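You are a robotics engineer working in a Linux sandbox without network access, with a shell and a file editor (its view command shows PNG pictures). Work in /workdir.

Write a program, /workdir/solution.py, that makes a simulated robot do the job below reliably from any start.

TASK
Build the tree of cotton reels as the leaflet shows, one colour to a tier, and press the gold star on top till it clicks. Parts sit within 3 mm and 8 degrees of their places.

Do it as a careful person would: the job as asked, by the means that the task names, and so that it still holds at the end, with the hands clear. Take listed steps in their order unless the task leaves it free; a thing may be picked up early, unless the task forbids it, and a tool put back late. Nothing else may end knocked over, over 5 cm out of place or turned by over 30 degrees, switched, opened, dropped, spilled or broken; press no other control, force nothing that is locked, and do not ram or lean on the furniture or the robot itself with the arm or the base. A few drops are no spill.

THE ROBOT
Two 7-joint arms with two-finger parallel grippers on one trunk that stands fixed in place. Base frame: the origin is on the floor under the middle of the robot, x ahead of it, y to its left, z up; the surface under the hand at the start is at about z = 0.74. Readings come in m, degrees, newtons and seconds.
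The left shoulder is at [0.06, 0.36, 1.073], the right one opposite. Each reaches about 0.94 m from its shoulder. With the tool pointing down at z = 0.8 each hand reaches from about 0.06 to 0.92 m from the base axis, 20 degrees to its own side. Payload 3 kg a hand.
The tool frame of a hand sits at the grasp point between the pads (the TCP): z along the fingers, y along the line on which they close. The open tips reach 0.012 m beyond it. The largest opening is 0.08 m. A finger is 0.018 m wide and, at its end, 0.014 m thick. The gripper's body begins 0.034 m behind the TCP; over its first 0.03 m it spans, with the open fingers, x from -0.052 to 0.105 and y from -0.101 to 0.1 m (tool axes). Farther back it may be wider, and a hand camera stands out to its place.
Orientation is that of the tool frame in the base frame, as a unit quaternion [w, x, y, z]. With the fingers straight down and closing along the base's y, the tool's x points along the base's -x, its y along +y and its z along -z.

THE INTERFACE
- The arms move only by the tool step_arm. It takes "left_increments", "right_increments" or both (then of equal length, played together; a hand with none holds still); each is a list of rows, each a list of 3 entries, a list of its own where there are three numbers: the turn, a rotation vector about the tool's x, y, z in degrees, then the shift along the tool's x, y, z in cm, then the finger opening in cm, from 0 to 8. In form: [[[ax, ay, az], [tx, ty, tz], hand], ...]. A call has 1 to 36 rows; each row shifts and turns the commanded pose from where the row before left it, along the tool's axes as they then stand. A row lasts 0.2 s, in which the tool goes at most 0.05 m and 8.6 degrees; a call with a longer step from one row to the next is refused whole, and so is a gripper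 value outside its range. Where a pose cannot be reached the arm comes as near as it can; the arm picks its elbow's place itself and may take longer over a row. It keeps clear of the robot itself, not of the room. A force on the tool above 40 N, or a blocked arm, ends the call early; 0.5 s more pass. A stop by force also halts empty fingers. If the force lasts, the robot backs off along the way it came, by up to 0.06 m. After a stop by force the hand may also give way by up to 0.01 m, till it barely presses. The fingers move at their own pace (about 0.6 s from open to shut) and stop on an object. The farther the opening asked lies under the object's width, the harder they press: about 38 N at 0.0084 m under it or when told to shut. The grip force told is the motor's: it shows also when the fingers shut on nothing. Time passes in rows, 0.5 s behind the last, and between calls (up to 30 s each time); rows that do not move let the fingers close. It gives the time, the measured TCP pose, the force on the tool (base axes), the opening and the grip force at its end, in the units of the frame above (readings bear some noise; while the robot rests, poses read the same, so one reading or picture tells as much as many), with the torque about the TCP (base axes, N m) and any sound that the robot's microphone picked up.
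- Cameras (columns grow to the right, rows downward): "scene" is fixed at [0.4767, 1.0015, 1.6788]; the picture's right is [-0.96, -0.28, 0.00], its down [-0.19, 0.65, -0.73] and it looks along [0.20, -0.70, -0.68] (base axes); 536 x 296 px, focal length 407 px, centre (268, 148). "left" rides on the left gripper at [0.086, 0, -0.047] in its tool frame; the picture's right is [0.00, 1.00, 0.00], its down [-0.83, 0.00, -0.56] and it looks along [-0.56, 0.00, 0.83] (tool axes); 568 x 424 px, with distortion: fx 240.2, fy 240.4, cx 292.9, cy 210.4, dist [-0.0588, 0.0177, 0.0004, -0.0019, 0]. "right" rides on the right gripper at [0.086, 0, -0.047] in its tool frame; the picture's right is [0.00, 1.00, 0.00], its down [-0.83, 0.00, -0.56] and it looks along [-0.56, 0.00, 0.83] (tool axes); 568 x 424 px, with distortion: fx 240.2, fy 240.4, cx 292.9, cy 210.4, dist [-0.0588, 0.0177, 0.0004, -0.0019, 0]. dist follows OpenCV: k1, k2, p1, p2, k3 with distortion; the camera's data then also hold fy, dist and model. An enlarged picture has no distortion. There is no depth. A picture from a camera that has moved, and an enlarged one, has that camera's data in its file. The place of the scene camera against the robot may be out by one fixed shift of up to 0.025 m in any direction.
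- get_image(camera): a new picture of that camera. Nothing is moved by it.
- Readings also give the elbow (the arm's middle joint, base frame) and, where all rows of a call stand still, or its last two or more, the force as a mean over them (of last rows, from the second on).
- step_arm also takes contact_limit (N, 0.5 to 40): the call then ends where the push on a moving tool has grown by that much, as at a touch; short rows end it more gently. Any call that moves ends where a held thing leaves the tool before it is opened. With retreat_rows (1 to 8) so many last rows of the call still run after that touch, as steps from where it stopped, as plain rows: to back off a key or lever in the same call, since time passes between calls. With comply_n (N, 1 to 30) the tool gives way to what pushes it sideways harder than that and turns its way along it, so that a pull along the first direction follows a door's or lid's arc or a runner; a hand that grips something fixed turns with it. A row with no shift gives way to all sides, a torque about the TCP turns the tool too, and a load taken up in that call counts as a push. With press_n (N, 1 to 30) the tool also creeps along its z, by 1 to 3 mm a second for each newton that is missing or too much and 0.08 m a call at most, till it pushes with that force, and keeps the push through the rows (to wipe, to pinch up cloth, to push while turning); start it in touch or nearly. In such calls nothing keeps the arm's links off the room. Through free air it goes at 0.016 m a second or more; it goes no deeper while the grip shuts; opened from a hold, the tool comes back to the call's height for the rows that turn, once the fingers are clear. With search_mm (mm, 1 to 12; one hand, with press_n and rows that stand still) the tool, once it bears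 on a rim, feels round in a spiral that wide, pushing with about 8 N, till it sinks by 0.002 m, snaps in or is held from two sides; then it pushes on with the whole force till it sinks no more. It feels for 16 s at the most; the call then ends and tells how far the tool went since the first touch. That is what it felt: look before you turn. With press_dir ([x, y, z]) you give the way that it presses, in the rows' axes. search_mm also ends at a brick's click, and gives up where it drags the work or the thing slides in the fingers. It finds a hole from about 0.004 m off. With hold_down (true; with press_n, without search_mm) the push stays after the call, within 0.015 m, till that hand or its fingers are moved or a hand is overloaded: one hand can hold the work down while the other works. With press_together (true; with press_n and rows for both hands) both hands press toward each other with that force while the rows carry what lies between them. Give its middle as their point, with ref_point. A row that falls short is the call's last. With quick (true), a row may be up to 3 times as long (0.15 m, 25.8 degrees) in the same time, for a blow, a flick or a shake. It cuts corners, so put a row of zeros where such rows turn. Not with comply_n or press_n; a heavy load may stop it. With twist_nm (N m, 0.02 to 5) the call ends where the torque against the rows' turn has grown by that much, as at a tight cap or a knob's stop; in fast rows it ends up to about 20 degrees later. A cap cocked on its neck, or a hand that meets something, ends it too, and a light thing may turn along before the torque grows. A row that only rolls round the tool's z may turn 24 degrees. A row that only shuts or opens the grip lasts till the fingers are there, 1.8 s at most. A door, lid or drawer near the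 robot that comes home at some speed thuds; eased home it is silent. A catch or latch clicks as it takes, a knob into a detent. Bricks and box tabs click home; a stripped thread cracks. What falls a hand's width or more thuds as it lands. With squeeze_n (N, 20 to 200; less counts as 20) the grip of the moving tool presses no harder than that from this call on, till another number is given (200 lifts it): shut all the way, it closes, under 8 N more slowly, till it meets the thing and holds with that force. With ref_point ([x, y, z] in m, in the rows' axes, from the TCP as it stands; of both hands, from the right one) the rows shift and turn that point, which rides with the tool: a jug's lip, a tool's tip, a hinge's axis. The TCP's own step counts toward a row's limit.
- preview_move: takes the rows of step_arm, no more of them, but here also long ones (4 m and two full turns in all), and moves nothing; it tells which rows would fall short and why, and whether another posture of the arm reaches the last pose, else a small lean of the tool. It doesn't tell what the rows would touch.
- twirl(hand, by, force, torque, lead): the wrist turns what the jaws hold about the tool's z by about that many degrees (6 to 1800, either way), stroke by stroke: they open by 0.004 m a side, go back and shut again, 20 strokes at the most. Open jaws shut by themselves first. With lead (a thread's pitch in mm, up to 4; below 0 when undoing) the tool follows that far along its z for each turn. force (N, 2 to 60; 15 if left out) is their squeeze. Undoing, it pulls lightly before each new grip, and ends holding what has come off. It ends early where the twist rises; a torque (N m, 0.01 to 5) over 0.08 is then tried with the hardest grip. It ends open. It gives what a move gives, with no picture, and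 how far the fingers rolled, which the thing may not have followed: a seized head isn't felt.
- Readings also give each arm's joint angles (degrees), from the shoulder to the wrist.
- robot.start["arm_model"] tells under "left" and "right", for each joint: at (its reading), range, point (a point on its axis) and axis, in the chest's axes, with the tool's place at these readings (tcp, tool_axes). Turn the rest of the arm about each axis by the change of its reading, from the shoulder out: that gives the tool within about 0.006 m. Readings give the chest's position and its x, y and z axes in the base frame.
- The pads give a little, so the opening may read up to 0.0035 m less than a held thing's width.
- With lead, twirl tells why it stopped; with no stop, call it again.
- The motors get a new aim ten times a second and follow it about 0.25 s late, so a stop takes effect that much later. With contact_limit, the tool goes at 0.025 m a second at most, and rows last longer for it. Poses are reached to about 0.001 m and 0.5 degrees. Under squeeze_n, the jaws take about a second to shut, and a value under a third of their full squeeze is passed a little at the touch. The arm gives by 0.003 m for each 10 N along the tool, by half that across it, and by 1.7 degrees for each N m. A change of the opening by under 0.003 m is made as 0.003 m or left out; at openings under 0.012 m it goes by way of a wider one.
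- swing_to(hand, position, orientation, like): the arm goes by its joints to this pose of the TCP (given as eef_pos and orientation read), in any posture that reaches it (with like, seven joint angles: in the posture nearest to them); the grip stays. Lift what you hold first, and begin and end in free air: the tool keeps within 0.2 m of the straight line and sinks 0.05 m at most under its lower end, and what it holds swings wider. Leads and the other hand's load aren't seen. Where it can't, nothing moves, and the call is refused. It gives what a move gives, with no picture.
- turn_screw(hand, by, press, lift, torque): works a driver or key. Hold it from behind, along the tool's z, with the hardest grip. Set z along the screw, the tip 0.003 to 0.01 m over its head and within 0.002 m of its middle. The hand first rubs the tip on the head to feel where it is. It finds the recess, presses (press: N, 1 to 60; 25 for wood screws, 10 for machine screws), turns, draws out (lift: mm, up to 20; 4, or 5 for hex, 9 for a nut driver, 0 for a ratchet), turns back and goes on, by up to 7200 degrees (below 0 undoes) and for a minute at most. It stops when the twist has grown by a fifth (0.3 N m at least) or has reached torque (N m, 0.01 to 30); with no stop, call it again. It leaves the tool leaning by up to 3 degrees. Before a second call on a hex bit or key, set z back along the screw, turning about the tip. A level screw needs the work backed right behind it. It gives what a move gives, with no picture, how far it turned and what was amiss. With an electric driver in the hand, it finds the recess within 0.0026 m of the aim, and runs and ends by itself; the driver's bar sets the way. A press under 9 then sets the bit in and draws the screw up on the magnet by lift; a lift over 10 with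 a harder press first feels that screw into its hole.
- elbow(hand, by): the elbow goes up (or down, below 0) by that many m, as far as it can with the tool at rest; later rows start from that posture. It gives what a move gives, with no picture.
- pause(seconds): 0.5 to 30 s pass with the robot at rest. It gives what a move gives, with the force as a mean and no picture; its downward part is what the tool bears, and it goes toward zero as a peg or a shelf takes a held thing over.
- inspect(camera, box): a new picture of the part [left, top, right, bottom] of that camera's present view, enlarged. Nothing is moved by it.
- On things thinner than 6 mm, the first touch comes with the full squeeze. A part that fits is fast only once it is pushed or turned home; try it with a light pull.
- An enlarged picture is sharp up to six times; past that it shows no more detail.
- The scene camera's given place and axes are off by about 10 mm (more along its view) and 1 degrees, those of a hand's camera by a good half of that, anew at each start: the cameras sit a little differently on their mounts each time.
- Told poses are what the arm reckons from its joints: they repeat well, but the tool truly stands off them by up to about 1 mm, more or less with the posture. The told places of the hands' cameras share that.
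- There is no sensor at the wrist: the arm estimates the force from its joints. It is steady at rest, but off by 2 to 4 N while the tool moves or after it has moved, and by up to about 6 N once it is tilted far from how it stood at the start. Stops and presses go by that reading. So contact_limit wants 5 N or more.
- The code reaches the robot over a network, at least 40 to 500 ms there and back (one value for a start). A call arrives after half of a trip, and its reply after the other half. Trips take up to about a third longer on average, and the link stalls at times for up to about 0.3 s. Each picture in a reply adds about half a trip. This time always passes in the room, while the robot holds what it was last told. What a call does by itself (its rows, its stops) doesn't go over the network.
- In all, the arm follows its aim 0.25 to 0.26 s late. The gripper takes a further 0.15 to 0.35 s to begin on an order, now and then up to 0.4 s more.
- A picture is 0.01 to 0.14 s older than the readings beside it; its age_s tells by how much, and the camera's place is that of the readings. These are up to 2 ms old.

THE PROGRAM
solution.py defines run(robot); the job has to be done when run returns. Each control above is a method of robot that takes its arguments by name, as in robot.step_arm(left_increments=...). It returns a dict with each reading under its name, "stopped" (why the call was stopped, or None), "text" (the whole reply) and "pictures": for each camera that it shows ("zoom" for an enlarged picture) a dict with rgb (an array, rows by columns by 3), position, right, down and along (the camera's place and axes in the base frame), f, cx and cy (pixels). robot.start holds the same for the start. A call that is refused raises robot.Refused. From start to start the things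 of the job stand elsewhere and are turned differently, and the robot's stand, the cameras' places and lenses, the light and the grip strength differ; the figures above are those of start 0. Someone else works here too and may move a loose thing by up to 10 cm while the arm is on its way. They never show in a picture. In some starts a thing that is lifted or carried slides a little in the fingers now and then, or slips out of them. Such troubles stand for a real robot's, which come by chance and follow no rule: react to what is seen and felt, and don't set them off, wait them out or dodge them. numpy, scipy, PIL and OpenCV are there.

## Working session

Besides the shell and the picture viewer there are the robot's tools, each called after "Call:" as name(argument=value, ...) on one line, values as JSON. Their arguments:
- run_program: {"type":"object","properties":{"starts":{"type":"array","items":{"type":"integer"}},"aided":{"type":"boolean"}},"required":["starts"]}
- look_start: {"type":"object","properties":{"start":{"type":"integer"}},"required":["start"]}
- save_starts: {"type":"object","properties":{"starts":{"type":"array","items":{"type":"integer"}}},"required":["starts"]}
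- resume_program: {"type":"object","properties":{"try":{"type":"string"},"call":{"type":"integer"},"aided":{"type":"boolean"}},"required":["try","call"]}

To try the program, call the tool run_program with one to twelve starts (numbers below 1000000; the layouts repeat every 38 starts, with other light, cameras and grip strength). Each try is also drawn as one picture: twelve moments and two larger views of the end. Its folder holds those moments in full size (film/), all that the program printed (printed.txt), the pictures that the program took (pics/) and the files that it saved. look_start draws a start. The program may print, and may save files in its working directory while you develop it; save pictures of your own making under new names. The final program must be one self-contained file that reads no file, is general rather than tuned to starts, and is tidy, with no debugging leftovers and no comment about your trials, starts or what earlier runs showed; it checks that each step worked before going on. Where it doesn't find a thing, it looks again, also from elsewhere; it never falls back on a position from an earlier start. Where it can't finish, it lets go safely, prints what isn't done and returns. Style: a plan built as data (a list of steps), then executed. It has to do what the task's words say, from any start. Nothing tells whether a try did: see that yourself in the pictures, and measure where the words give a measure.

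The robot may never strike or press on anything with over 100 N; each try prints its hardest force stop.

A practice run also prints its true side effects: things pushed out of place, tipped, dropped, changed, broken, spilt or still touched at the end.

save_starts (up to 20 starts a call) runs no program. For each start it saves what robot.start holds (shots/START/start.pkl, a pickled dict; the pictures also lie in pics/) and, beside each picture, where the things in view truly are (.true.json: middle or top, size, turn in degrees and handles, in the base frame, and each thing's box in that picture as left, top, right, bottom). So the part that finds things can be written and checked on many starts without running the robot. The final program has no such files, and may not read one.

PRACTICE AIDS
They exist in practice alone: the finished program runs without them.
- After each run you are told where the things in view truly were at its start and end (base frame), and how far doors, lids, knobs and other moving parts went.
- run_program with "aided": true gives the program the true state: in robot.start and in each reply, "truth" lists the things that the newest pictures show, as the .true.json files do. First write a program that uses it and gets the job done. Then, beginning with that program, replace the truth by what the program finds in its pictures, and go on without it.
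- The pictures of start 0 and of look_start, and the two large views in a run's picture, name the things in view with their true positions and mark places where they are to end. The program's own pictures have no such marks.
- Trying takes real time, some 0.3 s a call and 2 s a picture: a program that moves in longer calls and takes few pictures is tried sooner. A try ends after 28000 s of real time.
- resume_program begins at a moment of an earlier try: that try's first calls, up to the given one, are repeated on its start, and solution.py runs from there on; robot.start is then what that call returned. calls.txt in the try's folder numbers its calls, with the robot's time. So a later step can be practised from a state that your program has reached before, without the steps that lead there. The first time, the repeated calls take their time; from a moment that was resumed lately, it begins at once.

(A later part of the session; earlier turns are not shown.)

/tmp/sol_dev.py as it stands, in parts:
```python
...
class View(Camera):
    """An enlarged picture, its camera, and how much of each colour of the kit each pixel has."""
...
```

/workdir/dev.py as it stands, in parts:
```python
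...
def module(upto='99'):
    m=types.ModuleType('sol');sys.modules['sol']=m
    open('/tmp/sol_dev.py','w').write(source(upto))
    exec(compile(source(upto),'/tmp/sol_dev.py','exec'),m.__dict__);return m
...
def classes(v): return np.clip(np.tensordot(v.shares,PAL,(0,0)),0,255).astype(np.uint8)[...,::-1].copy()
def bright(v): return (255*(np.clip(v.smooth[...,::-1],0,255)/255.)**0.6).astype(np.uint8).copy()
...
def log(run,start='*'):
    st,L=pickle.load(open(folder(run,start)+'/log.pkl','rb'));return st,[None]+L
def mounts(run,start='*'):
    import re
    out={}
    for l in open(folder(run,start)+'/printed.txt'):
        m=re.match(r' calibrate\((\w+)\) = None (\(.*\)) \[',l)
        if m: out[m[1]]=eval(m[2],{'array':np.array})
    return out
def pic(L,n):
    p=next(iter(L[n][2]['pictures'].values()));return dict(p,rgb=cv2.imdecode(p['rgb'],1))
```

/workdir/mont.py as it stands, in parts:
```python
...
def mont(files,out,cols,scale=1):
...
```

View /workdir/shots/32/pics/000_right.png

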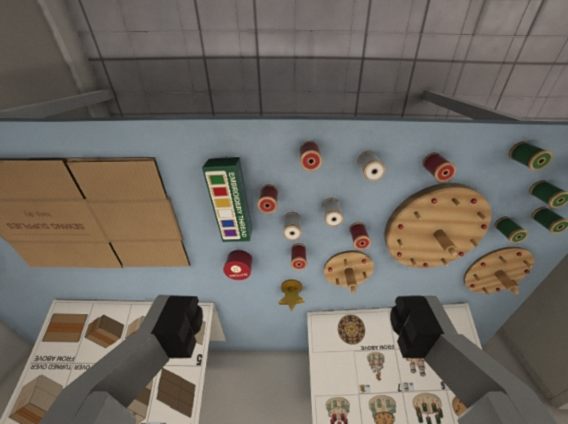

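```bash
cd /workdir && grep -n "choose_carry(star" runs/015_start3/printed.txt | cut -c1-80; sed -n 740,850p runs/015_start3/printed.txt | cut -c1-260
```

```text
718: choose_carry(star Goal([0.7439 0.1218 0.9135] y-0.5 l0.0)) = Carry(5.92 rig
810: choose_carry(star Goal([0.7446 0.1219 0.9135] y-0.4 l0.0)) = Carry(9.06 rig
834: choose_carry(star Goal([0.7446 0.1219 0.9135] y-0.4 l0.0)) = Carry(0.39 lef
 sight() = St([0.7048 0.1222 0.9885] y177.7 t-36.4)  [0.1s]
   #594 t1004.4 r rows 5  -> [0.7059, 0.122, 0.9888] F[-2.0, 2.2, 1.9] w0.0575 q[42, 40, -3, 80, -38, 37, -112] 
   #596 t0.0 inspect {'camera': 'right', 'box': [195, 220, 383, 407]}
 check_grip(right) = None scores [0.47, 0.43, 0.39, 0.07, 0.38, 0.42, 0.17, 0.32, 0.41, 0.43, 0.19, 0.18] held <star [-0.0274 -0.0003  0.0354] y-2.5 l143.6> [1.8s]
   #598 t0.0 inspect {'camera': 'right', 'box': [212, 145, 370, 303]}
 follow_disc(<small tier [0.7439 0.1209 0.8605] y-0.7 l0.1>) = True Fit([0.7439 0.1209 0.8604] y-0.7 l0.1 s0.92) [0.3s]
 take_aim(right <small tier [0.7439 0.1209 0.8605] y-0.7 l0.1> -1) = St([0.7449 0.1206 0.9583] y177.5 t-36.4)  [2.2s]
   #599 t1011.9 r rows 6  -> [0.7456, 0.1201, 0.9875] F[-4.0, 1.0, 1.6] w0.0575 q[39, 47, -1, 70, -35, 40, -117] 
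   #600 t1013.3 r rows 3 {'contact_limit': 10.0} -> [0.7457, 0.1201, 0.9742] F[0.2, 0.4, 4.2] w0.0575 q[39, 48, -2, 70, -36, 38, -116] 
   #601 t1014.3 r rows 1  -> [0.7449, 0.1206, 0.9745] F[0.5, 0.3, 3.5] w0.0575 q[39, 48, -2, 70, -36, 38, -116] 
   #602 t1016.0 r rows 8 {'contact_limit': 7.0} -> [0.7452, 0.1214, 0.9706] F[-2.7, -0.4, 2.4] w0.0575 q[39, 48, -2, 70, -36, 38, -116] ["stopped in row 5 (right hand): the force on the tool changed by as much as was asked; the commanded pose now lies on the r
   #603 t1033.4 r rows 6 {'press_n': 8, 'search_mm': 4} -> [0.745, 0.1211, 0.9694] F[-0.1, 1.6, 7.9] w0.0575 q[38, 48, -1, 71, -37, 37, -116] ['the right tool went since the first touch: [-0.0004, -0.0005, -0.0014]']
   #604 t1034.3 r rows 1  -> [0.7448, 0.1202, 0.9812] F[-1.3, 0.4, 0.2] w0.0575 q[38, 47, -1, 70, -36, 39, -116] 
   #605 t1035.7 r rows 3  -> [0.7448, 0.1201, 0.9814] F[-1.6, 0.8, 0.1] w0.0575 q[38, 47, -1, 70, -36, 39, -116] 
 sight() = St([0.705  0.1223 0.9883] y177.5 t-36.4)  [0.1s]
   #606 t1037.9 r rows 6  -> [0.7049, 0.123, 0.9879] F[-0.9, 0.7, 2.6] w0.0575 q[41, 40, -2, 80, -39, 38, -111] 
   #608 t0.0 inspect {'camera': 'right', 'box': [194, 220, 382, 408]}
 check_grip(right) = None scores [0.4, 0.35, 0.35, 0.1, 0.34, 0.25, 0.2, 0.27, 0.35, 0.26, 0.21, 0.2] held <star [-0.0276 -0.0003  0.035 ] y-2.5 l143.5> [1.8s]
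   #610 t0.0 inspect {'camera': 'right', 'box': [211, 144, 369, 302]}
 follow_disc(<small tier [0.7447 0.1209 0.8605] y-1.3 l0.1>) = True Fit([0.7447 0.1209 0.8603] y-1.3 l0.1 s0.94) [0.3s]
 take_aim(right <small tier [0.7447 0.1209 0.8605] y-1.3 l0.1> -1) = St([0.7462 0.1206 0.958 ] y177.5 t-36.5)  [2.3s]
   #611 t1045.5 r rows 6  -> [0.746, 0.1213, 0.9878] F[-3.3, -1.5, 1.0] w0.0575 q[38, 47, 0, 69, -36, 41, -116] 
   #612 t1046.8 r rows 3 {'contact_limit': 10.0} -> [0.7461, 0.1212, 0.9737] F[-3.3, -0.5, 5.1] w0.0575 q[38, 48, 0, 69, -37, 40, -116] 
   #613 t1047.8 r rows 1  -> [0.7461, 0.1212, 0.9742] F[-3.4, -0.5, 5.0] w0.0575 q[38, 48, 0, 69, -37, 40, -116] 
   #614 t1048.8 r rows 1  -> [0.747, 0.1199, 0.9739] F[-3.0, 0.7, 2.7] w0.0575 q[38, 48, 0, 69, -37, 40, -116] 
   #615 t1049.8 r rows 1  -> [0.746, 0.1211, 0.9738] F[-3.3, -0.6, 1.0] w0.0575 q[38, 48, 0, 69, -37, 40, -116] 
   #616 t1050.8 r rows 1  -> [0.7461, 0.121, 0.9738] F[-3.2, -0.5, 1.1] w0.0575 q[38, 48, 0, 69, -37, 40, -116] 
   #617 t1052.4 r rows 8 {'contact_limit': 7.0} -> [0.7466, 0.1205, 0.969] F[-1.4, 0.5, 2.8] w0.0575 q[38, 49, 0, 69, -37, 39, -115] ["stopped in row 4 (right hand): the force on the tool changed by as much as was asked; the commanded pose now lies on the row'
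   #618 t1069.8 r rows 6 {'press_n': 8, 'search_mm': 4} -> [0.7471, 0.1205, 0.9688] F[-3.9, 1.8, 8.2] w0.0575 q[37, 48, 0, 70, -38, 38, -116] ['the right tool went since the first touch: [0.0003, -0.0001, -0.0002]']
   #619 t1070.8 r rows 1  -> [0.7475, 0.1193, 0.9819] F[-2.4, -0.5, 0.2] w0.0575 q[37, 48, 0, 69, -37, 40, -116] 
   #620 t1072.2 r rows 3  -> [0.7474, 0.1195, 0.9822] F[-2.1, 0.2, 1.4] w0.0575 q[37, 48, 0, 69, -37, 40, -116] 
 sight() = St([0.7062 0.1223 0.988 ] y177.5 t-36.5)  [0.1s]
   #621 t1074.3 r rows 6  -> [0.7061, 0.1219, 0.9878] F[-0.7, -0.5, 1.8] w0.0575 q[40, 40, 0, 80, -40, 38, -111] 
   #623 t0.0 inspect {'camera': 'right', 'box': [194, 221, 383, 411]}
 check_grip(right) = None scores [0.43, 0.39, 0.43, 0.1, 0.34, 0.28, 0.24, 0.29, 0.3, 0.3, 0.19, 0.2] held <star [-0.0275 -0.0003  0.0344] y-2.3 l143.6> [1.8s]
   #625 t0.0 inspect {'camera': 'right', 'box': [211, 144, 369, 302]}
 follow_disc(<small tier [0.7446 0.121  0.8605] y-2.7 l0.2>) = True Fit([0.7446 0.121  0.8605] y-2.7 l0.1 s0.93) [0.3s]
 take_aim(right <small tier [0.7446 0.121  0.8605] y-2.7 l0.2> -1) = St([0.7463 0.1206 0.9575] y177.7 t-36.4)  [2.2s]
   #626 t1081.8 r rows 6  -> [0.7461, 0.1204, 0.987] F[-4.5, -0.5, 3.7] w0.0575 q[37, 47, 1, 69, -37, 41, -116] 
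   #627 t1083.2 r rows 3 {'contact_limit': 10.0} -> [0.7463, 0.1202, 0.9735] F[-1.6, -1.3, 4.1] w0.0575 q[37, 48, 1, 70, -38, 39, -116] 
   #628 t1084.3 r rows 1  -> [0.7465, 0.1213, 0.9736] F[-3.2, -0.3, 3.6] w0.0575 q[37, 48, 1, 69, -38, 39, -116] 
   #629 t1085.3 r rows 1  -> [0.7466, 0.1203, 0.9738] F[-2.8, 0.0, 3.2] w0.0575 q[37, 48, 1, 70, -38, 39, -116] 
   #630 t1086.3 r rows 1  -> [0.7465, 0.1204, 0.9735] F[-2.8, 0.1, 3.2] w0.0575 q[37, 48, 1, 70, -38, 39, -116] 
   #631 t1088.2 r rows 8 {'contact_limit': 7.0} -> [0.7469, 0.121, 0.9686] F[-2.5, -0.3, 3.3] w0.0575 q[37, 49, 1, 69, -38, 39, -116] ["stopped in row 5 (right hand): the force on the tool changed by as much as was asked; the commanded pose now lies on the row
   #632 t1105.6 r rows 6 {'press_n': 8, 'search_mm': 4} -> [0.746, 0.1209, 0.9685] F[0.2, 0.1, 10.1] w0.0575 q[37, 48, 1, 70, -39, 38, -115] ['the right tool went since the first touch: [-0.0006, 0.0001, -0.0004]']
   #633 t1106.7 r rows 1  -> [0.7457, 0.1197, 0.9817] F[-0.8, -0.5, 2.1] w0.0575 q[36, 47, 2, 70, -38, 40, -116] 
   #634 t1108.1 r rows 3  -> [0.7458, 0.1196, 0.9813] F[-0.4, -0.6, 1.9] w0.0575 q[36, 47, 2, 70, -38, 40, -116] 
Trouble: the star does not go down over its place
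   #635 t1109.1 r rows 1  -> [0.7459, 0.1197, 0.9875] F[-1.3, 0.1, -0.8] w0.0575 q[36, 47, 2, 70, -38, 40, -116] 
   #636 t1112.7 r rows 13  -> [0.8045, -0.0478, 0.867] F[-0.2, 0.1, 0.7] w0.0575 q[23, 58, 4, 62, -22, 52, -113] 
   #638 t0.0 inspect {'camera': 'right', 'box': [194, 221, 382, 411]}
 check_grip(right) = None scores [0.39, 0.95] held <star [-0.0263 -0.003   0.0334] y0.9 l142.6> [0.3s]
   #639 t1117.0 r rows 7  -> [0.7988, -0.0522, 0.8661] F[-0.6, 1.4, -0.3] w0.0575 q[26, 59, 0, 59, -21, 58, -99] 
   #640 t1120.8 r rows 15 {'contact_limit': 10.0} -> [0.7988, -0.0521, 0.7973] F[-2.3, 0.7, 3.2] w0.0575 q[26, 66, 0, 56, -22, 54, -97] 
   #641 t1122.7 r rows 5 {'contact_limit': 7.0} -> [0.7984, -0.0519, 0.7897] F[-1.8, 0.0, 2.2] w0.0575 q[26, 67, 0, 55, -22, 53, -97] ["stopped in row 5 (right hand): the force on the tool changed by as much as was asked; the commanded pose now lies on the row
   #642 t1123.6 r rows 1  -> [0.7985, -0.0519, 0.7897] F[-1.8, 0.0, 2.1] w0.0575 q[26, 67, 0, 55, -22, 53, -97] 
   #643 t1125.0 r rows 2  -> [0.7985, -0.0519, 0.7897] F[-1.7, 0.0, 1.9] w0.0676 q[26, 67, 0, 55, -22, 53, -97] 
   #644 t1126.2 r rows 2  -> [0.7984, -0.052, 0.8313] F[-1.6, 1.0, -0.4] w0.0676 q[25, 62, 1, 58, -22, 55, -98] 
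   #645 t1131.7 r rows 23  -> [0.4207, -0.4902, 1.0533] F[-1.9, 0.7, -0.4] w0.0676 q[0, -30, -19, 149, -11, 59, -11] 
   #646 t1133.0 swing_to right [0.4203, -0.4902, 1.0528] q[10.0, -31.7, -28.3, 149.1, -16.7, 60.4, -6.0] 
   #647 t1137.2 l rows 17  -> [0.737, 0.1234, 1.0198] F[0.7, 0.2, -0.4] w0.0419 q[15, 50, 8, 49, -6, 97, 2] 
   #649 t0.0 inspect {'camera': 'left', 'box': [147, 47, 440, 329]}
 follow_disc(<small tier [0.7445 0.1219 0.8605] y-4.1 l0.3>) = True Fit([0.7445 0.1219 0.8602] y-4.1 l0.2 s0.78) [0.1s]
 follow_disc(<base [0.7449 0.1215 0.7405] y-0.4 l0.0>) = True Fit([0.7449 0.1215 0.7402] y-0.4 l0.0 s0.98) [0.1s]
 follow_disc(<large tier [0.7446 0.122  0.8075] y-1.1 l0.0>) = True Fit([0.7446 0.122  0.8074] y-1.1 l0.0 s0.93) [0.1s]
 follow_disc(<small tier [0.7446 0.1219 0.8605] y-4.1 l0.4>) = True Fit([0.7446 0.1219 0.8601] y-4.1 l0.3 s0.92) [0.1s]
   #650 t1142.2 l rows 10  -> [0.7467, -0.0167, 0.8975] F[-0.2, 0.8, 1.3] w0.0419 q[23, 57, 10, 56, -9, 67, 4] 
   #652 t0.0 inspect {'camera': 'left', 'box': [97, 0, 487, 322]}
 find_parts: <star [ 0.795 -0.045  0.74 ] y132 s0.95>
 relay(Goal([0.7446 0.1219 0.9135] y-0.4 l0.0)) = Carry(9.06 right <star [ 0.7947 -0.0452  0.7405] y132.4 l0.0> St([ 0.7947 -0.0451  0.7857] y132.4 t-10.0) w0.057 o0.075 -> Goal([0.62   0.01   0.7405] y-0.4 l0.0))  [0.1s]
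 choose_carry(star Goal([0.7446 0.1219 0.9135] y-0.4 l0.0)) = Carry(9.06 right <star [ 0.7947 -0.0452  0.7405] y132.4 l0.0> St([ 0.7947 -0.0451  0.7857] y132.4 t-10.0) w0.057 o0.075 -> Goal([0.62   0.01   0.7405] y-0.4 l0.0))  [0.7s]
   #653 t1149.6 l rows 21  -> [0.4201, 0.4902, 1.0532] F[0.0, -0.3, -0.2] w0.0419 q[-10, -28, -10, 150, -5, 59, -16] 
   #654 t1150.7 swing_to left [0.4203, 0.49, 1.0532] q[-9.7, -28.3, -9.7, 149.4, -5.3, 58.7, -15.5] 
   #655 t1156.3 r rows 22  -> [0.7944, -0.0454, 0.8313] F[-1.4, -0.8, 0.6] w0.0754 q[28, 65, -5, 52, -5, 60, -104] 
   #657 t0.0 inspect {'camera': 'right', 'box': [204, 164, 375, 314]}
 look_at(right <star [ 0.7947 -0.0452  0.7405] y132.4 l0.0>) = Fit([ 0.7946 -0.0449  0.7409] y133.4 l0.0 s0.88)  [0.1s]
   #658 t1159.9 r rows 5  -> [0.7944, -0.0455, 0.8313] F[-2.3, -0.7, -0.1] w0.0754 q[28, 65, -5, 53, -5, 60, -105] 
   #659 t1162.5 r rows 9 {'contact_limit': 10.0} -> [0.7943, -0.0451, 0.7863] F[-1.5, 1.2, 3.5] w0.0754 q[28, 70, -5, 50, -6, 58, -104] 
   #660 t1164.6 r rows 2  -> [0.7943, -0.0451, 0.7863] F[-1.4, 1.1, 3.4] w0.0575 q[28, 70, -5, 50, -6, 58, -104] 
   #662 t0.0 inspect {'camera': 'right', 'box': [172, 201, 403, 419]}
 look_at(right <star [ 0.7946 -0.0449  0.7409] y133.4 l0.0>) = Fit([ 0.7947 -0.0449  0.7416] y133.7 l0.1 s0.76)  [0.1s]
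 pick() = None <star [-0.0075 -0.0005  0.0441] y179.7 l170.1> [0.3s]
   #663 t1170.0 r rows 13  -> [0.6195, 0.0099, 0.8622] F[-1.3, 1.5, 0.5] w0.0575 q[30, 33, 4, 106, -14, 33, -134] 
   #665 t0.0 inspect {'camera': 'right', 'box': [192, 180, 383, 421]}
 check_grip(right) = None scores [0.54, 0.78] held <star [-0.0064 -0.0006  0.0439] y180.0 l170.0> [0.2s]
   #666 t1173.8 r rows 5  -> [0.6187, 0.01, 0.8624] F[-0.8, 2.6, 0.1] w0.0575 q[31, 33, 3, 106, -13, 33, -135] 
   #667 t1177.6 r rows 15 {'contact_limit': 10.0} -> [0.6188, 0.0097, 0.7902] F[-1.2, 0.8, 1.4] w0.0575 q[32, 42, 2, 104, -15, 27, -133] 
   #668 t1179.3 r rows 5 {'contact_limit': 7.0} -> [0.6189, 0.01, 0.786] F[-1.3, 1.1, 3.1] w0.0575 q[32, 42, 2, 104, -16, 26, -133] ["stopped in row 5 (right hand): the force on the tool changed by as much as was asked; the commanded pose now lies on the row's
   #669 t1180.4 r rows 1  -> [0.6189, 0.01, 0.786] F[-1.4, 1.4, 2.9] w0.0575 q[32, 42, 2, 104, -16, 26, -133] 
   #670 t1181.9 r rows 2  -> [0.619, 0.01, 0.786] F[-0.9, 1.6, 2.6] w0.0673 q[32, 42, 2, 104, -16, 26, -133] 
   #671 t1183.1 r rows 2  -> [0.619, 0.0091, 0.8305] F[-0.6, 0.8, -0.3] w0.0673 q[30, 37, 4, 106, -15, 30, -134] 
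   #672 t1188.8 r rows 24  -> [0.6261, 0.0123, 0.9005] F[-0.7, -0.1, 0.1] w0.0673 q[46, 49, -20, 70, 14, 84, -7] 
   #674 t0.0 inspect {'camera': 'right', 'box': [106, 0, 480, 365]}
 find_parts: <star [0.62  0.01  0.741] y0 s0.98>
 choose_carry(star Goal([0.7446 0.1219 0.9135] y-0.4 l0.0)) = Carry(0.39 left <star [0.62   0.0103 0.7405] y0.0 l0.0> St([0.62   0.0103 0.7858] y0.0 t0.0) w0.057 o0.075 -> Goal([0.7446 0.1219 0.9135] y-0.4 l0.0))  [0.5s]
   #675 t1195.6 r rows 19  -> [0.4198, -0.4899, 1.0522] F[-0.8, 0.6, -1.4] w0.0673 q[24, -37, -41, 149, -26, 63, 1] 
   #676 t1197.1 swing_to right [0.42, -0.4897, 1.0529] q[9.9, -31.8, -28.1, 149.2, -16.6, 60.4, -6.4] 
   #677 t1202.1 l rows 19  -> [0.6193, 0.009, 0.8299] F[-0.1, 0.5, 0.1] w0.0759 q[22, 38, 11, 101, -10, 41, 38] 
   #679 t0.0 inspect {'camera': 'left', 'box': [206, 151, 382, 302]}
 look_at(left <star [0.62   0.0103 0.7405] y0.0 l0.0>) = Fit([0.6191 0.0109 0.7413] y-0.5 l0.1 s0.95)  [0.1s]
   #680 t1205.8 l rows 5  -> [0.618, 0.0095, 0.8297] F[-0.6, 0.3, 0.9] w0.0759 q[22, 38, 11, 102, -10, 41, 38] 
   #681 t1206.8 l rows 1  -> [0.6197, 0.0121, 0.8297] F[-0.6, -0.3, 0.0] w0.0759 q[22, 38, 11, 102, -10, 41, 38] 
   #682 t1207.8 l rows 1  -> [0.6193, 0.0107, 0.8297] F[-0.2, 0.1, -0.1] w0.0759 q[22, 38, 11, 102, -10, 41, 38] 
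   #683 t1210.4 l rows 9 {'contact_limit': 10.0} -> [0.6186, 0.0105, 0.7856] F[-0.1, 1.2, 0.5] w0.0759 q[22, 43, 10, 100, -11, 38, 38] 
   #684 t1212.5 l rows 2  -> [0.6186, 0.0104, 0.7859] F[-0.1, 1.0, 0.3] w0.0575 q[22, 43, 10, 100, -11, 38, 38] 
   #686 t0.0 inspect {'camera': 'left', 'box': [176, 192, 410, 420]}
 look_at(left <star [0.6191 0.0109 0.7413] y-0.5 l0.1>) = Fit([0.6188 0.011  0.7416] y-0.3 l0.1 s0.86)  [0.1s]
 pick() = None <star [-0.0002  0.0006  0.0443] y179.8 l179.9> [0.3s]
 sight() = St([0.7443 0.1213 0.9878] y-0.6 t0.0)  [0.1s]
   #687 t1218.4 l rows 16  -> [0.7429, 0.121, 0.9872] F[-0.1, 0.4, -0.5] w0.0575 q[12, 36, 9, 79, -6, 65, 22] 
   #689 t0.0 inspect {'camera': 'left', 'box': [198, 168, 389, 420]}
```

```bash
cd /workdir && sed -n 144,160p runs/015_start10/printed.txt | cut -c1-300; echo; sed -n 598,614p runs/015_start3/printed.txt | cut -c1-300
```

```text
   #123 t233.6 l rows 2  -> [0.7616, 0.047, 0.8358] F[-0.5, -0.7, -1.4] w0.0419 q[20, 57, 6, 65, -5, 58, 11] 
   #125 t0.0 inspect {'camera': 'left', 'box': [224, 179, 357, 307]}
 look_at(left <green reel [0.7619 0.0455 0.7616] y-17.4 l0.0>) = Fit([0.7619 0.0453 0.7611] y-13.9 l0.1 s0.93)  [0.1s]
Done: put green reel 3 of 7 on the base
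   #126 t239.3 l rows 13  -> [0.6112, 0.3255, 0.8978] F[1.0, -1.2, -2.2] w0.0419 q[3, 24, 1, 109, 0, 67, 0] 
   #128 t0.0 inspect {'camera': 'left', 'box': [107, 0, 481, 367]}
 find_parts: <green reel [0.606 0.328 0.74 ] y2 s0.91> <green reel [0.609 0.392 0.739] y1 s0.91> <green reel [0.68  0.394 0.74 ] y1 s0.90>
 choose_carry(green reel Goal([0.7604 0.1937 0.7616] y0.6 l0.0)) = Carry(0.44 left <green reel [0.6062 0.3276 0.7396] y2.0 l0.0> St([0.6062 0.3276 0.7726] y-45.0 t0.0) w0.032 o0.050 -> Goal([0.7604 0.1937 0.7616] y0.6 l0.0))  [0.6s]
   #129 t245.4 l rows 11  -> [0.6059, 0.3276, 0.8281] F[-0.7, -1.8, -1.6] w0.0498 q[-4, 23, 7, 128, -6, 29, -37] 
   #131 t0.0 inspect {'camera': 'left', 'box': [230, 166, 354, 284]}
 look_at(left <green reel [0.6062 0.3276 0.7396] y2.0 l0.0>) = Fit([0.6061 0.3271 0.739 ] y1.6 l0.1 s0.98)  [0.1s]
   #132 t249.5 l rows 5  -> [0.606, 0.3276, 0.8284] F[-0.7, -1.4, -1.8] w0.0498 q[-4, 23, 7, 128, -6, 29, -38] 
   #133 t252.8 l rows 12 {'contact_limit': 10.0} -> [0.606, 0.3268, 0.7723] F[0.4, -0.6, -0.7] w0.0498 q[-3, 31, 6, 126, -8, 23, -36] 
   #134 t254.7 l rows 2  -> [0.606, 0.3269, 0.7724] F[0.5, -0.3, -0.7] w0.0000 q[-3, 31, 6, 126, -8, 23, -36] 
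Trouble: the fingers have not closed on the green reel
   #135 t255.8 l rows 1  -> [0.606, 0.3269, 0.7724] F[0.5, -0.6, -0.8] w0.0000 q[-3, 31, 6, 126, -8, 23, -36] 
   #136 t257.5 l rows 2  -> [0.606, 0.3269, 0.7724] F[0.5, -0.5, -0.8] w0.0099 q[-3, 31, 6, 126, -8, 23, -36] 

   #484 t810.2 l rows 2  -> [0.7614, 0.0912, 0.9422] F[0.0, 0.0, -0.6] w0.0421 q[12, 46, 13, 70, -10, 66, -20] 
   #486 t0.0 inspect {'camera': 'left', 'box': [226, 180, 359, 308]}
 look_at(left <white reel [0.7623 0.0903 0.8685] y30.0 l0.0>) = Fit([0.7623 0.0907 0.8677] y29.3 l0.0 s0.98)  [0.2s]
Done: put white reel 1 of 3 on the small tier
   #487 t814.9 l rows 10  -> [0.6549, -0.0712, 0.898] F[0.3, -0.8, 0.3] w0.0421 q[29, 53, 12, 62, -10, 76, 4] 
   #489 t0.0 inspect {'camera': 'left', 'box': [99, 0, 484, 344]}
 find_parts: <white reel [ 0.673 -0.084  0.74 ] y0 s0.88> <white reel [ 0.796 -0.157  0.74 ] y-2 s0.83>
 choose_carry(white reel Goal([0.763  0.1526 0.8685] y-0.5 l0.0)) = Carry(0.88 left <white reel [ 0.6729 -0.0838  0.7403] y0.0 l0.0> St([ 0.6729 -0.0838  0.7733] y-30.0 t0.0) w0.032 o0.050 -> Goal([0.763  0.1526 0.8685] y-0.5 l0.0))  [0.7s]
   #490 t819.6 l rows 6  -> [0.6729, -0.0834, 0.8293] F[-0.9, -0.3, -0.8] w0.0499 q[29, 56, 11, 70, -11, 56, 11] 
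   #492 t0.0 inspect {'camera': 'left', 'box': [229, 165, 353, 284]}
 look_at(left <white reel [ 0.6729 -0.0838  0.7403] y0.0 l0.0>) = Fit([ 0.6734 -0.0837  0.7401] y0.1 l0.1 s0.95)  [0.1s]
   #493 t823.2 l rows 5  -> [0.6729, -0.0834, 0.8294] F[-0.9, -0.2, -0.8] w0.0499 q[29, 56, 11, 70, -11, 56, 11] 
   #494 t826.5 l rows 12 {'contact_limit': 10.0} -> [0.6736, -0.0836, 0.7725] F[-1.2, -0.4, 0.4] w0.0499 q[29, 62, 10, 67, -11, 52, 11] 
   #495 t828.2 l rows 2  -> [0.6734, -0.0835, 0.7722] F[-1.1, -0.4, 0.5] w0.0000 q[29, 62, 10, 67, -11, 52, 11] 
Trouble: the fingers have not closed on the white reel
   #496 t829.2 l rows 1  -> [0.6734, -0.0835, 0.7722] F[-1.3, -0.4, 0.4] w0.0000 q[29, 62, 10, 67, -11, 52, 11] 
   #497 t830.6 l rows 2  -> [0.6734, -0.0835, 0.7722] F[-1.2, -0.4, 0.4] w0.0099 q[29, 62, 10, 67, -11, 52, 11] 
```

```bash
cd /workdir && for s in 1 3 5 8 9 10 12; do echo == $s; grep -h "held <star\|pick() = None <star" runs/015_start$s/printed.txt | cut -c1-200; done; sed -n 718,740p runs/015_start3/printed.txt | cut -c1-260; cat mont.py
```

```text
== 1
 pick() = None <star [0.0176 0.0003 0.0428] y-179.8 l158.2> [0.3s]
 check_grip(right) = None scores [0.97, 0.99] held <star [0.0175 0.0003 0.0427] y-179.9 l158.2> [0.2s]
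 pick() = None <star [ 0.0125 -0.0005  0.0448] y-179.8 l164.9> [0.3s]
 check_grip(left) = None scores [0.78, 0.77] held <star [ 0.0123 -0.0004  0.0446] y-179.8 l164.9> [0.2s]
== 3
 pick() = None <star [-0.0256 -0.0005  0.0365] y-0.1 l145.2> [0.3s]
 check_grip(right) = None scores [0.17, 0.43, 0.42, 0.08, 0.38, 0.35, 0.19, 0.3, 0.33, 0.22, 0.21, 0.29] held <star [-0.0275 -0.0005  0.0356] y-2.3 l143.6> [1.7s]
 check_grip(right) = None scores [0.47, 0.43, 0.39, 0.07, 0.38, 0.42, 0.17, 0.32, 0.41, 0.43, 0.19, 0.18] held <star [-0.0274 -0.0003  0.0354] y-2.5 l143.6> [1.8s]
 check_grip(right) = None scores [0.4, 0.35, 0.35, 0.1, 0.34, 0.25, 0.2, 0.27, 0.35, 0.26, 0.21, 0.2] held <star [-0.0276 -0.0003  0.035 ] y-2.5 l143.5> [1.8s]
 check_grip(right) = None scores [0.43, 0.39, 0.43, 0.1, 0.34, 0.28, 0.24, 0.29, 0.3, 0.3, 0.19, 0.2] held <star [-0.0275 -0.0003  0.0344] y-2.3 l143.6> [1.8s]
 check_grip(right) = None scores [0.39, 0.95] held <star [-0.0263 -0.003   0.0334] y0.9 l142.6> [0.3s]
 pick() = None <star [-0.0075 -0.0005  0.0441] y179.7 l170.1> [0.3s]
 check_grip(right) = None scores [0.54, 0.78] held <star [-0.0064 -0.0006  0.0439] y180.0 l170.0> [0.2s]
 pick() = None <star [-0.0002  0.0006  0.0443] y179.8 l179.9> [0.3s]
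 check_grip(left) = None scores [0.77, 0.84] held <star [0.0001 0.0001 0.0441] y180.0 l179.8> [0.2s]
== 5
 pick() = None <star [0.012  0.0007 0.0433] y-179.7 l165.1> [0.3s]
 check_grip(right) = None scores [0.96, 0.99] held <star [0.012  0.0009 0.0432] y-179.8 l165.1> [0.2s]
 pick() = None <star [0.0176 0.0001 0.0406] y-178.9 l157.9> [0.3s]
 check_grip(right) = None scores [0.93, 0.91] held <star [0.0173 0.     0.0402] y-178.9 l157.9> [0.2s]
== 8
 pick() = None <star [0.018  0.0006 0.0419] y179.9 l158.0> [0.3s]
 check_grip(right) = None scores [0.93, 0.94] held <star [0.0179 0.0005 0.0417] y179.4 l157.9> [0.2s]
== 9
 pick() = None <star [0.0218 0.0003 0.0408] y-179.7 l151.9> [0.3s]
 check_grip(right) = None scores [0.96, 0.94] held <star [0.0217 0.0005 0.0407] y-179.7 l152.0> [0.2s]
== 10
 pick() = None <star [ 0.0222 -0.0007  0.0401] y-178.3 l152.0> [0.3s]
 check_grip(right) = None scores [0.9, 0.96] held <star [ 0.0222 -0.0009  0.0402] y-178.3 l151.9> [0.2s]
== 12
 pick() = None <star [ 0.0171 -0.      0.0415] y178.5 l157.9> [0.3s]
 check_grip(right) = None scores [0.93, 0.94] held <star [0.0172 0.0001 0.0414] y178.6 l157.9> [0.2s]
 choose_carry(star Goal([0.7439 0.1218 0.9135] y-0.5 l0.0)) = Carry(5.92 right <star [ 0.9103 -0.1528  0.7403] y3.9 l0.0> St([ 0.9103 -0.1528  0.7856] y183.9 t-35.0) w0.057 o0.075 -> Goal([0.7439 0.1218 0.9135] y-0.5 l0.0))  [0.7s]
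   #576 t974.5 r rows 28  -> [0.9098, -0.1525, 0.8321] F[-1.9, 0.8, 2.4] w0.0759 q[11, 70, 5, 55, -23, 22, -154] 
   #578 t0.0 inspect {'camera': 'right', 'box': [210, 203, 373, 367]}
 look_at(right <star [ 0.9103 -0.1528  0.7403] y3.9 l0.0>) = Fit([ 0.909  -0.1527  0.7411] y5.3 l0.1 s0.93)  [0.1s]
   #579 t978.2 r rows 5  -> [0.9089, -0.153, 0.8326] F[-1.5, 1.1, 3.0] w0.0759 q[10, 69, 6, 56, -23, 21, -156] 
   #580 t981.0 r rows 10 {'contact_limit': 10.0} -> [0.9094, -0.153, 0.7867] F[-1.7, 0.4, 2.6] w0.0759 q[10, 76, 6, 49, -23, 21, -156] 
   #581 t983.1 r rows 2  -> [0.9092, -0.1529, 0.7862] F[-2.0, 0.5, 2.5] w0.0577 q[10, 77, 6, 49, -23, 21, -156] 
   #583 t0.0 inspect {'camera': 'right', 'box': [176, 207, 402, 424]}
 look_at(right <star [ 0.909  -0.1527  0.7411] y5.3 l0.1>) = Fit([ 0.909  -0.1523  0.7416] y5.4 l0.2 s0.85)  [0.1s]
 pick() = None <star [-0.0256 -0.0005  0.0365] y-0.1 l145.2> [0.3s]
 sight() = St([0.7041 0.1217 0.9881] y179.5 t-34.8)  [0.1s]
   #584 t989.7 r rows 19  -> [0.7047, 0.1219, 0.9886] F[-0.9, 1.0, 2.6] w0.0575 q[40, 40, -1, 80, -35, 37, -116] 
   #586 t0.0 inspect {'camera': 'right', 'box': [193, 216, 381, 407]}
 check_grip(right) = None scores [0.17, 0.43, 0.42, 0.08, 0.38, 0.35, 0.19, 0.3, 0.33, 0.22, 0.21, 0.29] held <star [-0.0275 -0.0005  0.0356] y-2.3 l143.6> [1.7s]
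   #588 t0.0 inspect {'camera': 'right', 'box': [211, 139, 370, 297]}
 follow_disc(<small tier [0.7438 0.1211 0.8605] y-0.7 l0.1>) = True Fit([0.7438 0.1211 0.8602] y-0.7 l0.1 s0.96) [0.3s]
 take_aim(right <small tier [0.7438 0.1211 0.8605] y-0.7 l0.1> -1) = St([0.7448 0.1206 0.9585] y177.7 t-36.4)  [2.1s]
   #589 t997.2 r rows 6  -> [0.7457, 0.1203, 0.9894] F[-2.0, -0.1, 1.5] w0.0575 q[39, 47, -2, 70, -34, 40, -118] 
   #590 t998.6 r rows 3 {'contact_limit': 10.0} -> [0.7459, 0.1204, 0.9752] F[-2.6, -0.6, 3.7] w0.0575 q[39, 48, -2, 70, -35, 38, -117] 
   #591 t999.6 r rows 1  -> [0.7449, 0.1204, 0.9752] F[-1.2, 0.1, 3.3] w0.0575 q[39, 48, -2, 70, -35, 38, -117] 
   #592 t1001.4 r rows 8 {'contact_limit': 7.0} -> [0.745, 0.1209, 0.9706] F[0.1, -1.2, 3.7] w0.0575 q[39, 48, -2, 70, -35, 38, -116] ["stopped in row 5 (right hand): the force on the tool changed by as much as was asked; the commanded pose now lies on the row
   #593 t1002.4 r rows 1  -> [0.7444, 0.1206, 0.9876] F[-1.4, 0.4, 2.0] w0.0575 q[39, 47, -2, 70, -35, 39, -117] 
 sight() = St([0.7048 0.1222 0.9885] y177.7 t-36.4)  [0.1s]
import sys,cv2,numpy as np
def mont(files,out,cols,scale=1):
    ims=[cv2.imread(f) if isinstance(f,str) else f for f in files]
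    ims=[cv2.resize(i,None,fx=scale,fy=scale,interpolation=cv2.INTER_CUBIC) if scale!=1 else i for i in ims]
    h=max(i.shape[0] for i in ims);w=max(i.shape[1] for i in ims)
    rows=(len(ims)+cols-1)//cols
    M=np.zeros((h*rows,w*cols,3),np.uint8)
    for k,i in enumerate(ims):
        M[k//cols*h:k//cols*h+i.shape[0],k%cols*w:k%cols*w+i.shape[1]]=i
    cv2.imwrite(out,M)
if __name__=='__main__':
    mont(sys.argv[4:],sys.argv[1],int(sys.argv[2]),float(sys.argv[3]))
```

```bash
cd /workdir && cat > t19.py <<'E'
from dev import *
from mont import mont
S=module()
st,L=log(15,3);M=mounts(15,3)
ims=[]
for n,held in ((583,([-0.0256,-0.0005,0.0365],)),(586,None),(623,None),(638,None)):
    v=S.View(pic(L,n),*M['right'])
    ims+=[bright(v),classes(v)]
mont(ims,'v/a.png',4,0.8)
E
python3 t19.py
```

```text
Traceback (most recent call last):
  File "/workdir/t19.py", line 4, in <module>
    st,L=log(15,3);M=mounts(15,3)
         ~~~^^^^^^
  File "/workdir/dev.py", line 29, in log
    st,L=pickle.load(open(folder(run,start)+'/log.pkl','rb'));return st,[None]+L
                     ~~~~^^^^^^^^^^^^^^^^^^^^^^^^^^^^^^^^^^^
FileNotFoundError: [Errno 2] No such file or directory: '/workdir/runs/015_start3/log.pkl'
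```

View /workdir/v/a.png

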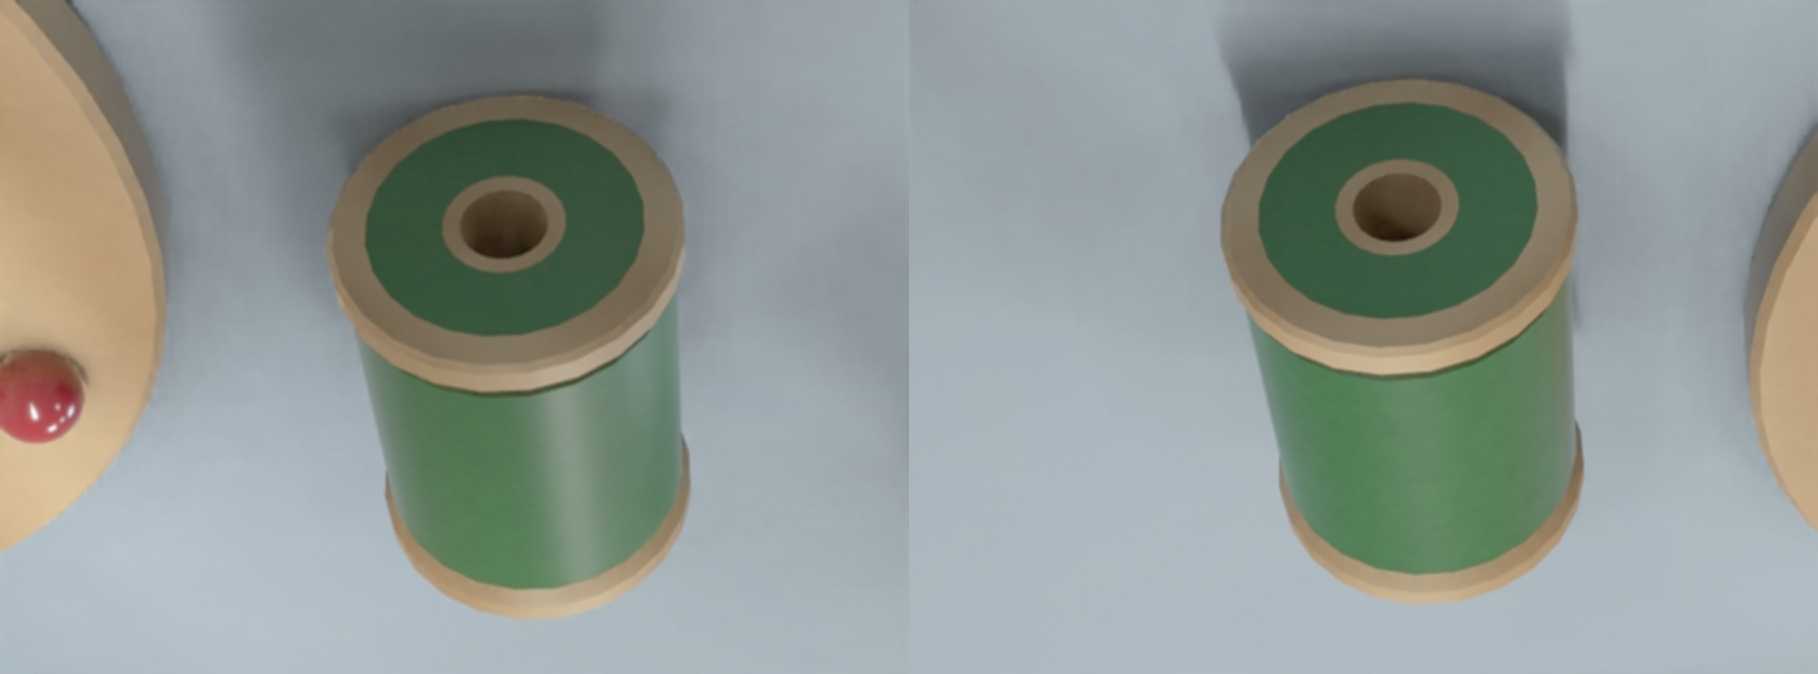

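```bash
cd /workdir && ls -la runs/015_start*/ | head -60; find runs -name log.pkl | xargs ls -la; df -h /workdir /tmp; du -sh /workdir
```

```text
runs/015_start1/:
total 1568
drwxr-xr-x  2 agent agent    4096 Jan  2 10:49 .
drwxr-xr-x 29 agent agent    4096 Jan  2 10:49 ..
-rw-r--r--  1 agent agent    7761 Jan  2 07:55 bare47.png
-rw-r--r--  1 agent agent   12988 Jan  1  1970 calls.txt
-rw-r--r--  1 agent agent 1390005 Jan  1  1970 film.png
-rw-r--r--  1 agent agent   88726 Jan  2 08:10 printed.txt
-rw-r--r--  1 agent agent   86705 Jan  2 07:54 solution.py

runs/015_start10/:
total 1540
drwxr-xr-x  2 agent agent    4096 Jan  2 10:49 .
drwxr-xr-x 29 agent agent    4096 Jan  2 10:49 ..
-rw-r--r--  1 agent agent    7696 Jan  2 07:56 bare47.png
-rw-r--r--  1 agent agent   12593 Jan  1  1970 calls.txt
-rw-r--r--  1 agent agent 1363397 Jan  1  1970 film.png
-rw-r--r--  1 agent agent   86238 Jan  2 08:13 printed.txt
-rw-r--r--  1 agent agent   86705 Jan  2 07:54 solution.py

runs/015_start11/:
total 1740
drwxr-xr-x  2 agent agent    4096 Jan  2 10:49 .
drwxr-xr-x 29 agent agent    4096 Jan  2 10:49 ..
-rw-r--r--  1 agent agent    7817 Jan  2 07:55 bare47.png
-rw-r--r--  1 agent agent   24309 Jan  1  1970 calls.txt
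-rw-r--r--  1 agent agent 1494141 Jan  1  1970 film.png
-rw-r--r--  1 agent agent  153958 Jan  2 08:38 printed.txt
-rw-r--r--  1 agent agent   86705 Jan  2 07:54 solution.py

runs/015_start12/:
total 1580
drwxr-xr-x  2 agent agent    4096 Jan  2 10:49 .
drwxr-xr-x 29 agent agent    4096 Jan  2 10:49 ..
-rw-r--r--  1 agent agent    7666 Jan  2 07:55 bare47.png
-rw-r--r--  1 agent agent   13798 Jan  1  1970 calls.txt
-rw-r--r--  1 agent agent 1399481 Jan  1  1970 film.png
-rw-r--r--  1 agent agent   93896 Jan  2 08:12 printed.txt
-rw-r--r--  1 agent agent   86705 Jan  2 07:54 solution.py

runs/015_start13/:
total 1628
drwxr-xr-x  2 agent agent    4096 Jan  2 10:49 .
drwxr-xr-x 29 agent agent    4096 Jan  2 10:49 ..
-rw-r--r--  1 agent agent    8467 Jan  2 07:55 bare47.png
-rw-r--r--  1 agent agent   14859 Jan  1  1970 calls.txt
-rw-r--r--  1 agent agent 1434633 Jan  1  1970 film.png
-rw-r--r--  1 agent agent  100833 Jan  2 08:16 printed.txt
-rw-r--r--  1 agent agent   86705 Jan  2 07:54 solution.py

runs/015_start3/:
total 1640
drwxr-xr-x  2 agent agent    4096 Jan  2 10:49 .
drwxr-xr-x 29 agent agent    4096 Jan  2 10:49 ..
-rw-r--r--  1 agent agent    7997 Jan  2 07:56 bare47.png
-rw-r--r--  1 agent agent   14165 Jan  1  1970 calls.txt
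-rw-r--r--  1 agent agent 1455179 Jan  1  1970 film.png
-rw-r--r--  1 agent agent   97240 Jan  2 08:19 printed.txt
-rw-r--r--  1 agent agent   86705 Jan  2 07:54 solution.py

-rw-r--r-- 1 agent agent  2265364 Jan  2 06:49 runs/010_start0/log.pkl
-rw-r--r-- 1 agent agent 10104479 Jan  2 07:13 runs/012_start1/log.pkl
-rw-r--r-- 1 agent agent 39025717 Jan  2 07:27 runs/012_start2/log.pkl
-rw-r--r-- 1 agent agent  1925853 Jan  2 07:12 runs/012_start3/log.pkl
-rw-r--r-- 1 agent agent 20681037 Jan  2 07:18 runs/012_start4/log.pkl
-rw-r--r-- 1 agent agent   471333 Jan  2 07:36 runs/013_start4/log.pkl
-rw-r--r-- 1 agent agent    48373 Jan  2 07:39 runs/014_start4/log.pkl
-rw-r--r-- 1 agent agent 39092696 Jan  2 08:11 runs/015_start4/log.pkl
-rw-r--r-- 1 agent agent 40664699 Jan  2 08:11 runs/015_start7/log.pkl
-rw-r--r-- 1 agent agent 40472824 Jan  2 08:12 runs/015_start9/log.pkl
Filesystem      Size  Used Avail Use% Mounted on
/dev/vda        252G  1.9G   80G   3% /
/dev/vda        252G  1.9G   80G   3% /
481M	/workdir
```

```bash
cd /workdir && python3 - <<'E'
import cv2,numpy as np
from mont import mont
ims=[cv2.imread(f'runs/015_start{s}/bare47.png')[250:540,180:720][::-1,::-1] for s in (1,3,4,6,11,13)]
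mont(ims,'v/a.png',3,1)
E
```

```text
[ WARN:0@0.016] global loadsave.cpp:275 findDecoder imread_('runs/015_start4/bare47.png'): can't open/read file: check file path/integrity
Traceback (most recent call last):
  File "<stdin>", line 3, in <module>
TypeError: 'NoneType' object is not subscriptable
```

View /workdir/v/a.png

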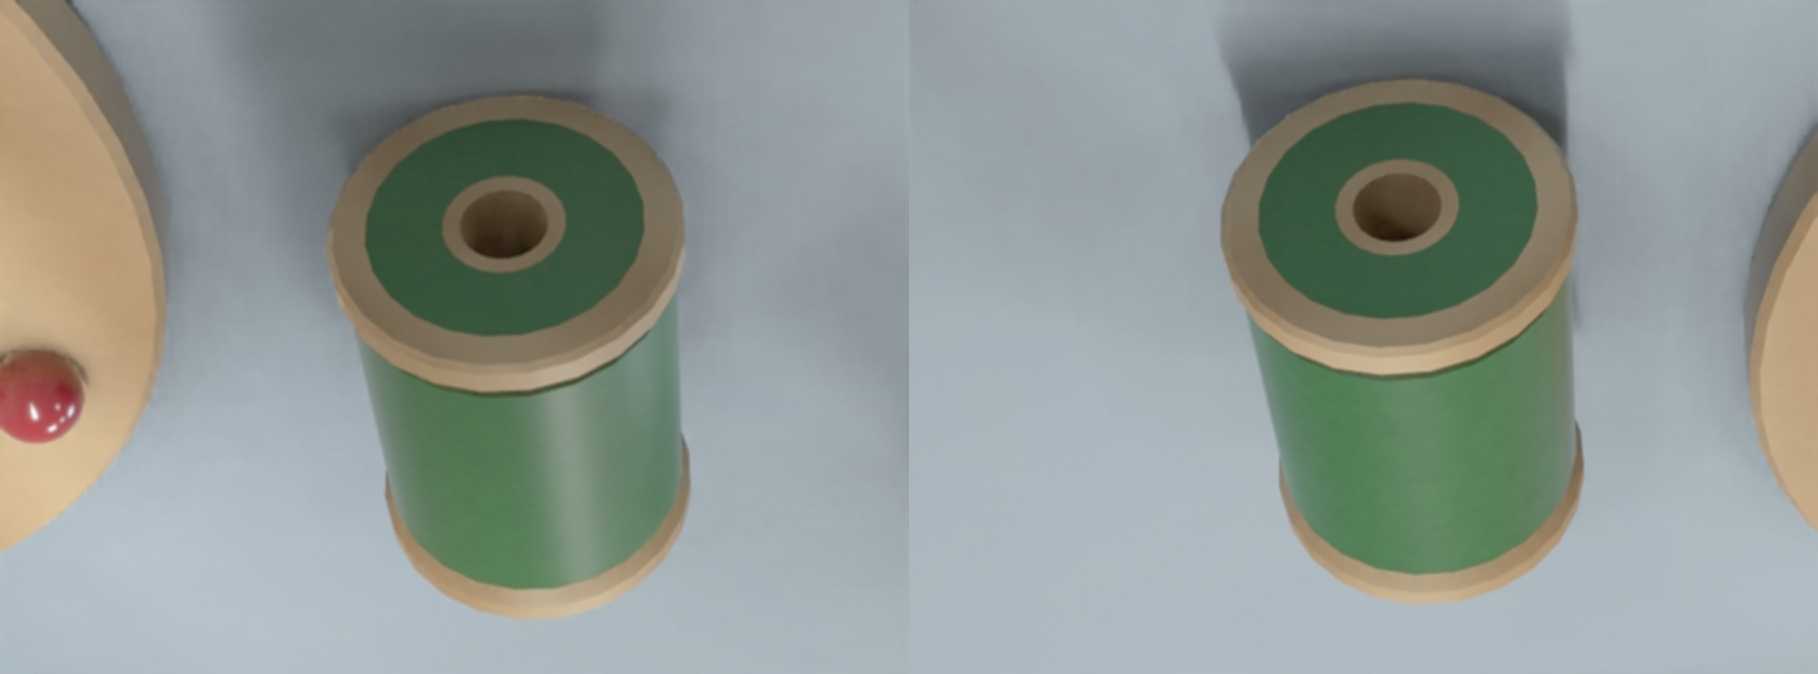

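```bash
cd /workdir && python3 - <<'E'
import cv2,numpy as np,glob
from mont import mont
ims=[cv2.imread(glob.glob(f'runs/015_start{s}/bare*.png')[0])[250:540,180:720][::-1,::-1].copy() for s in (1,3,4,6,11,13)]
mont(ims,'v/b.png',3,1)
E
```

```text
(no output)
```

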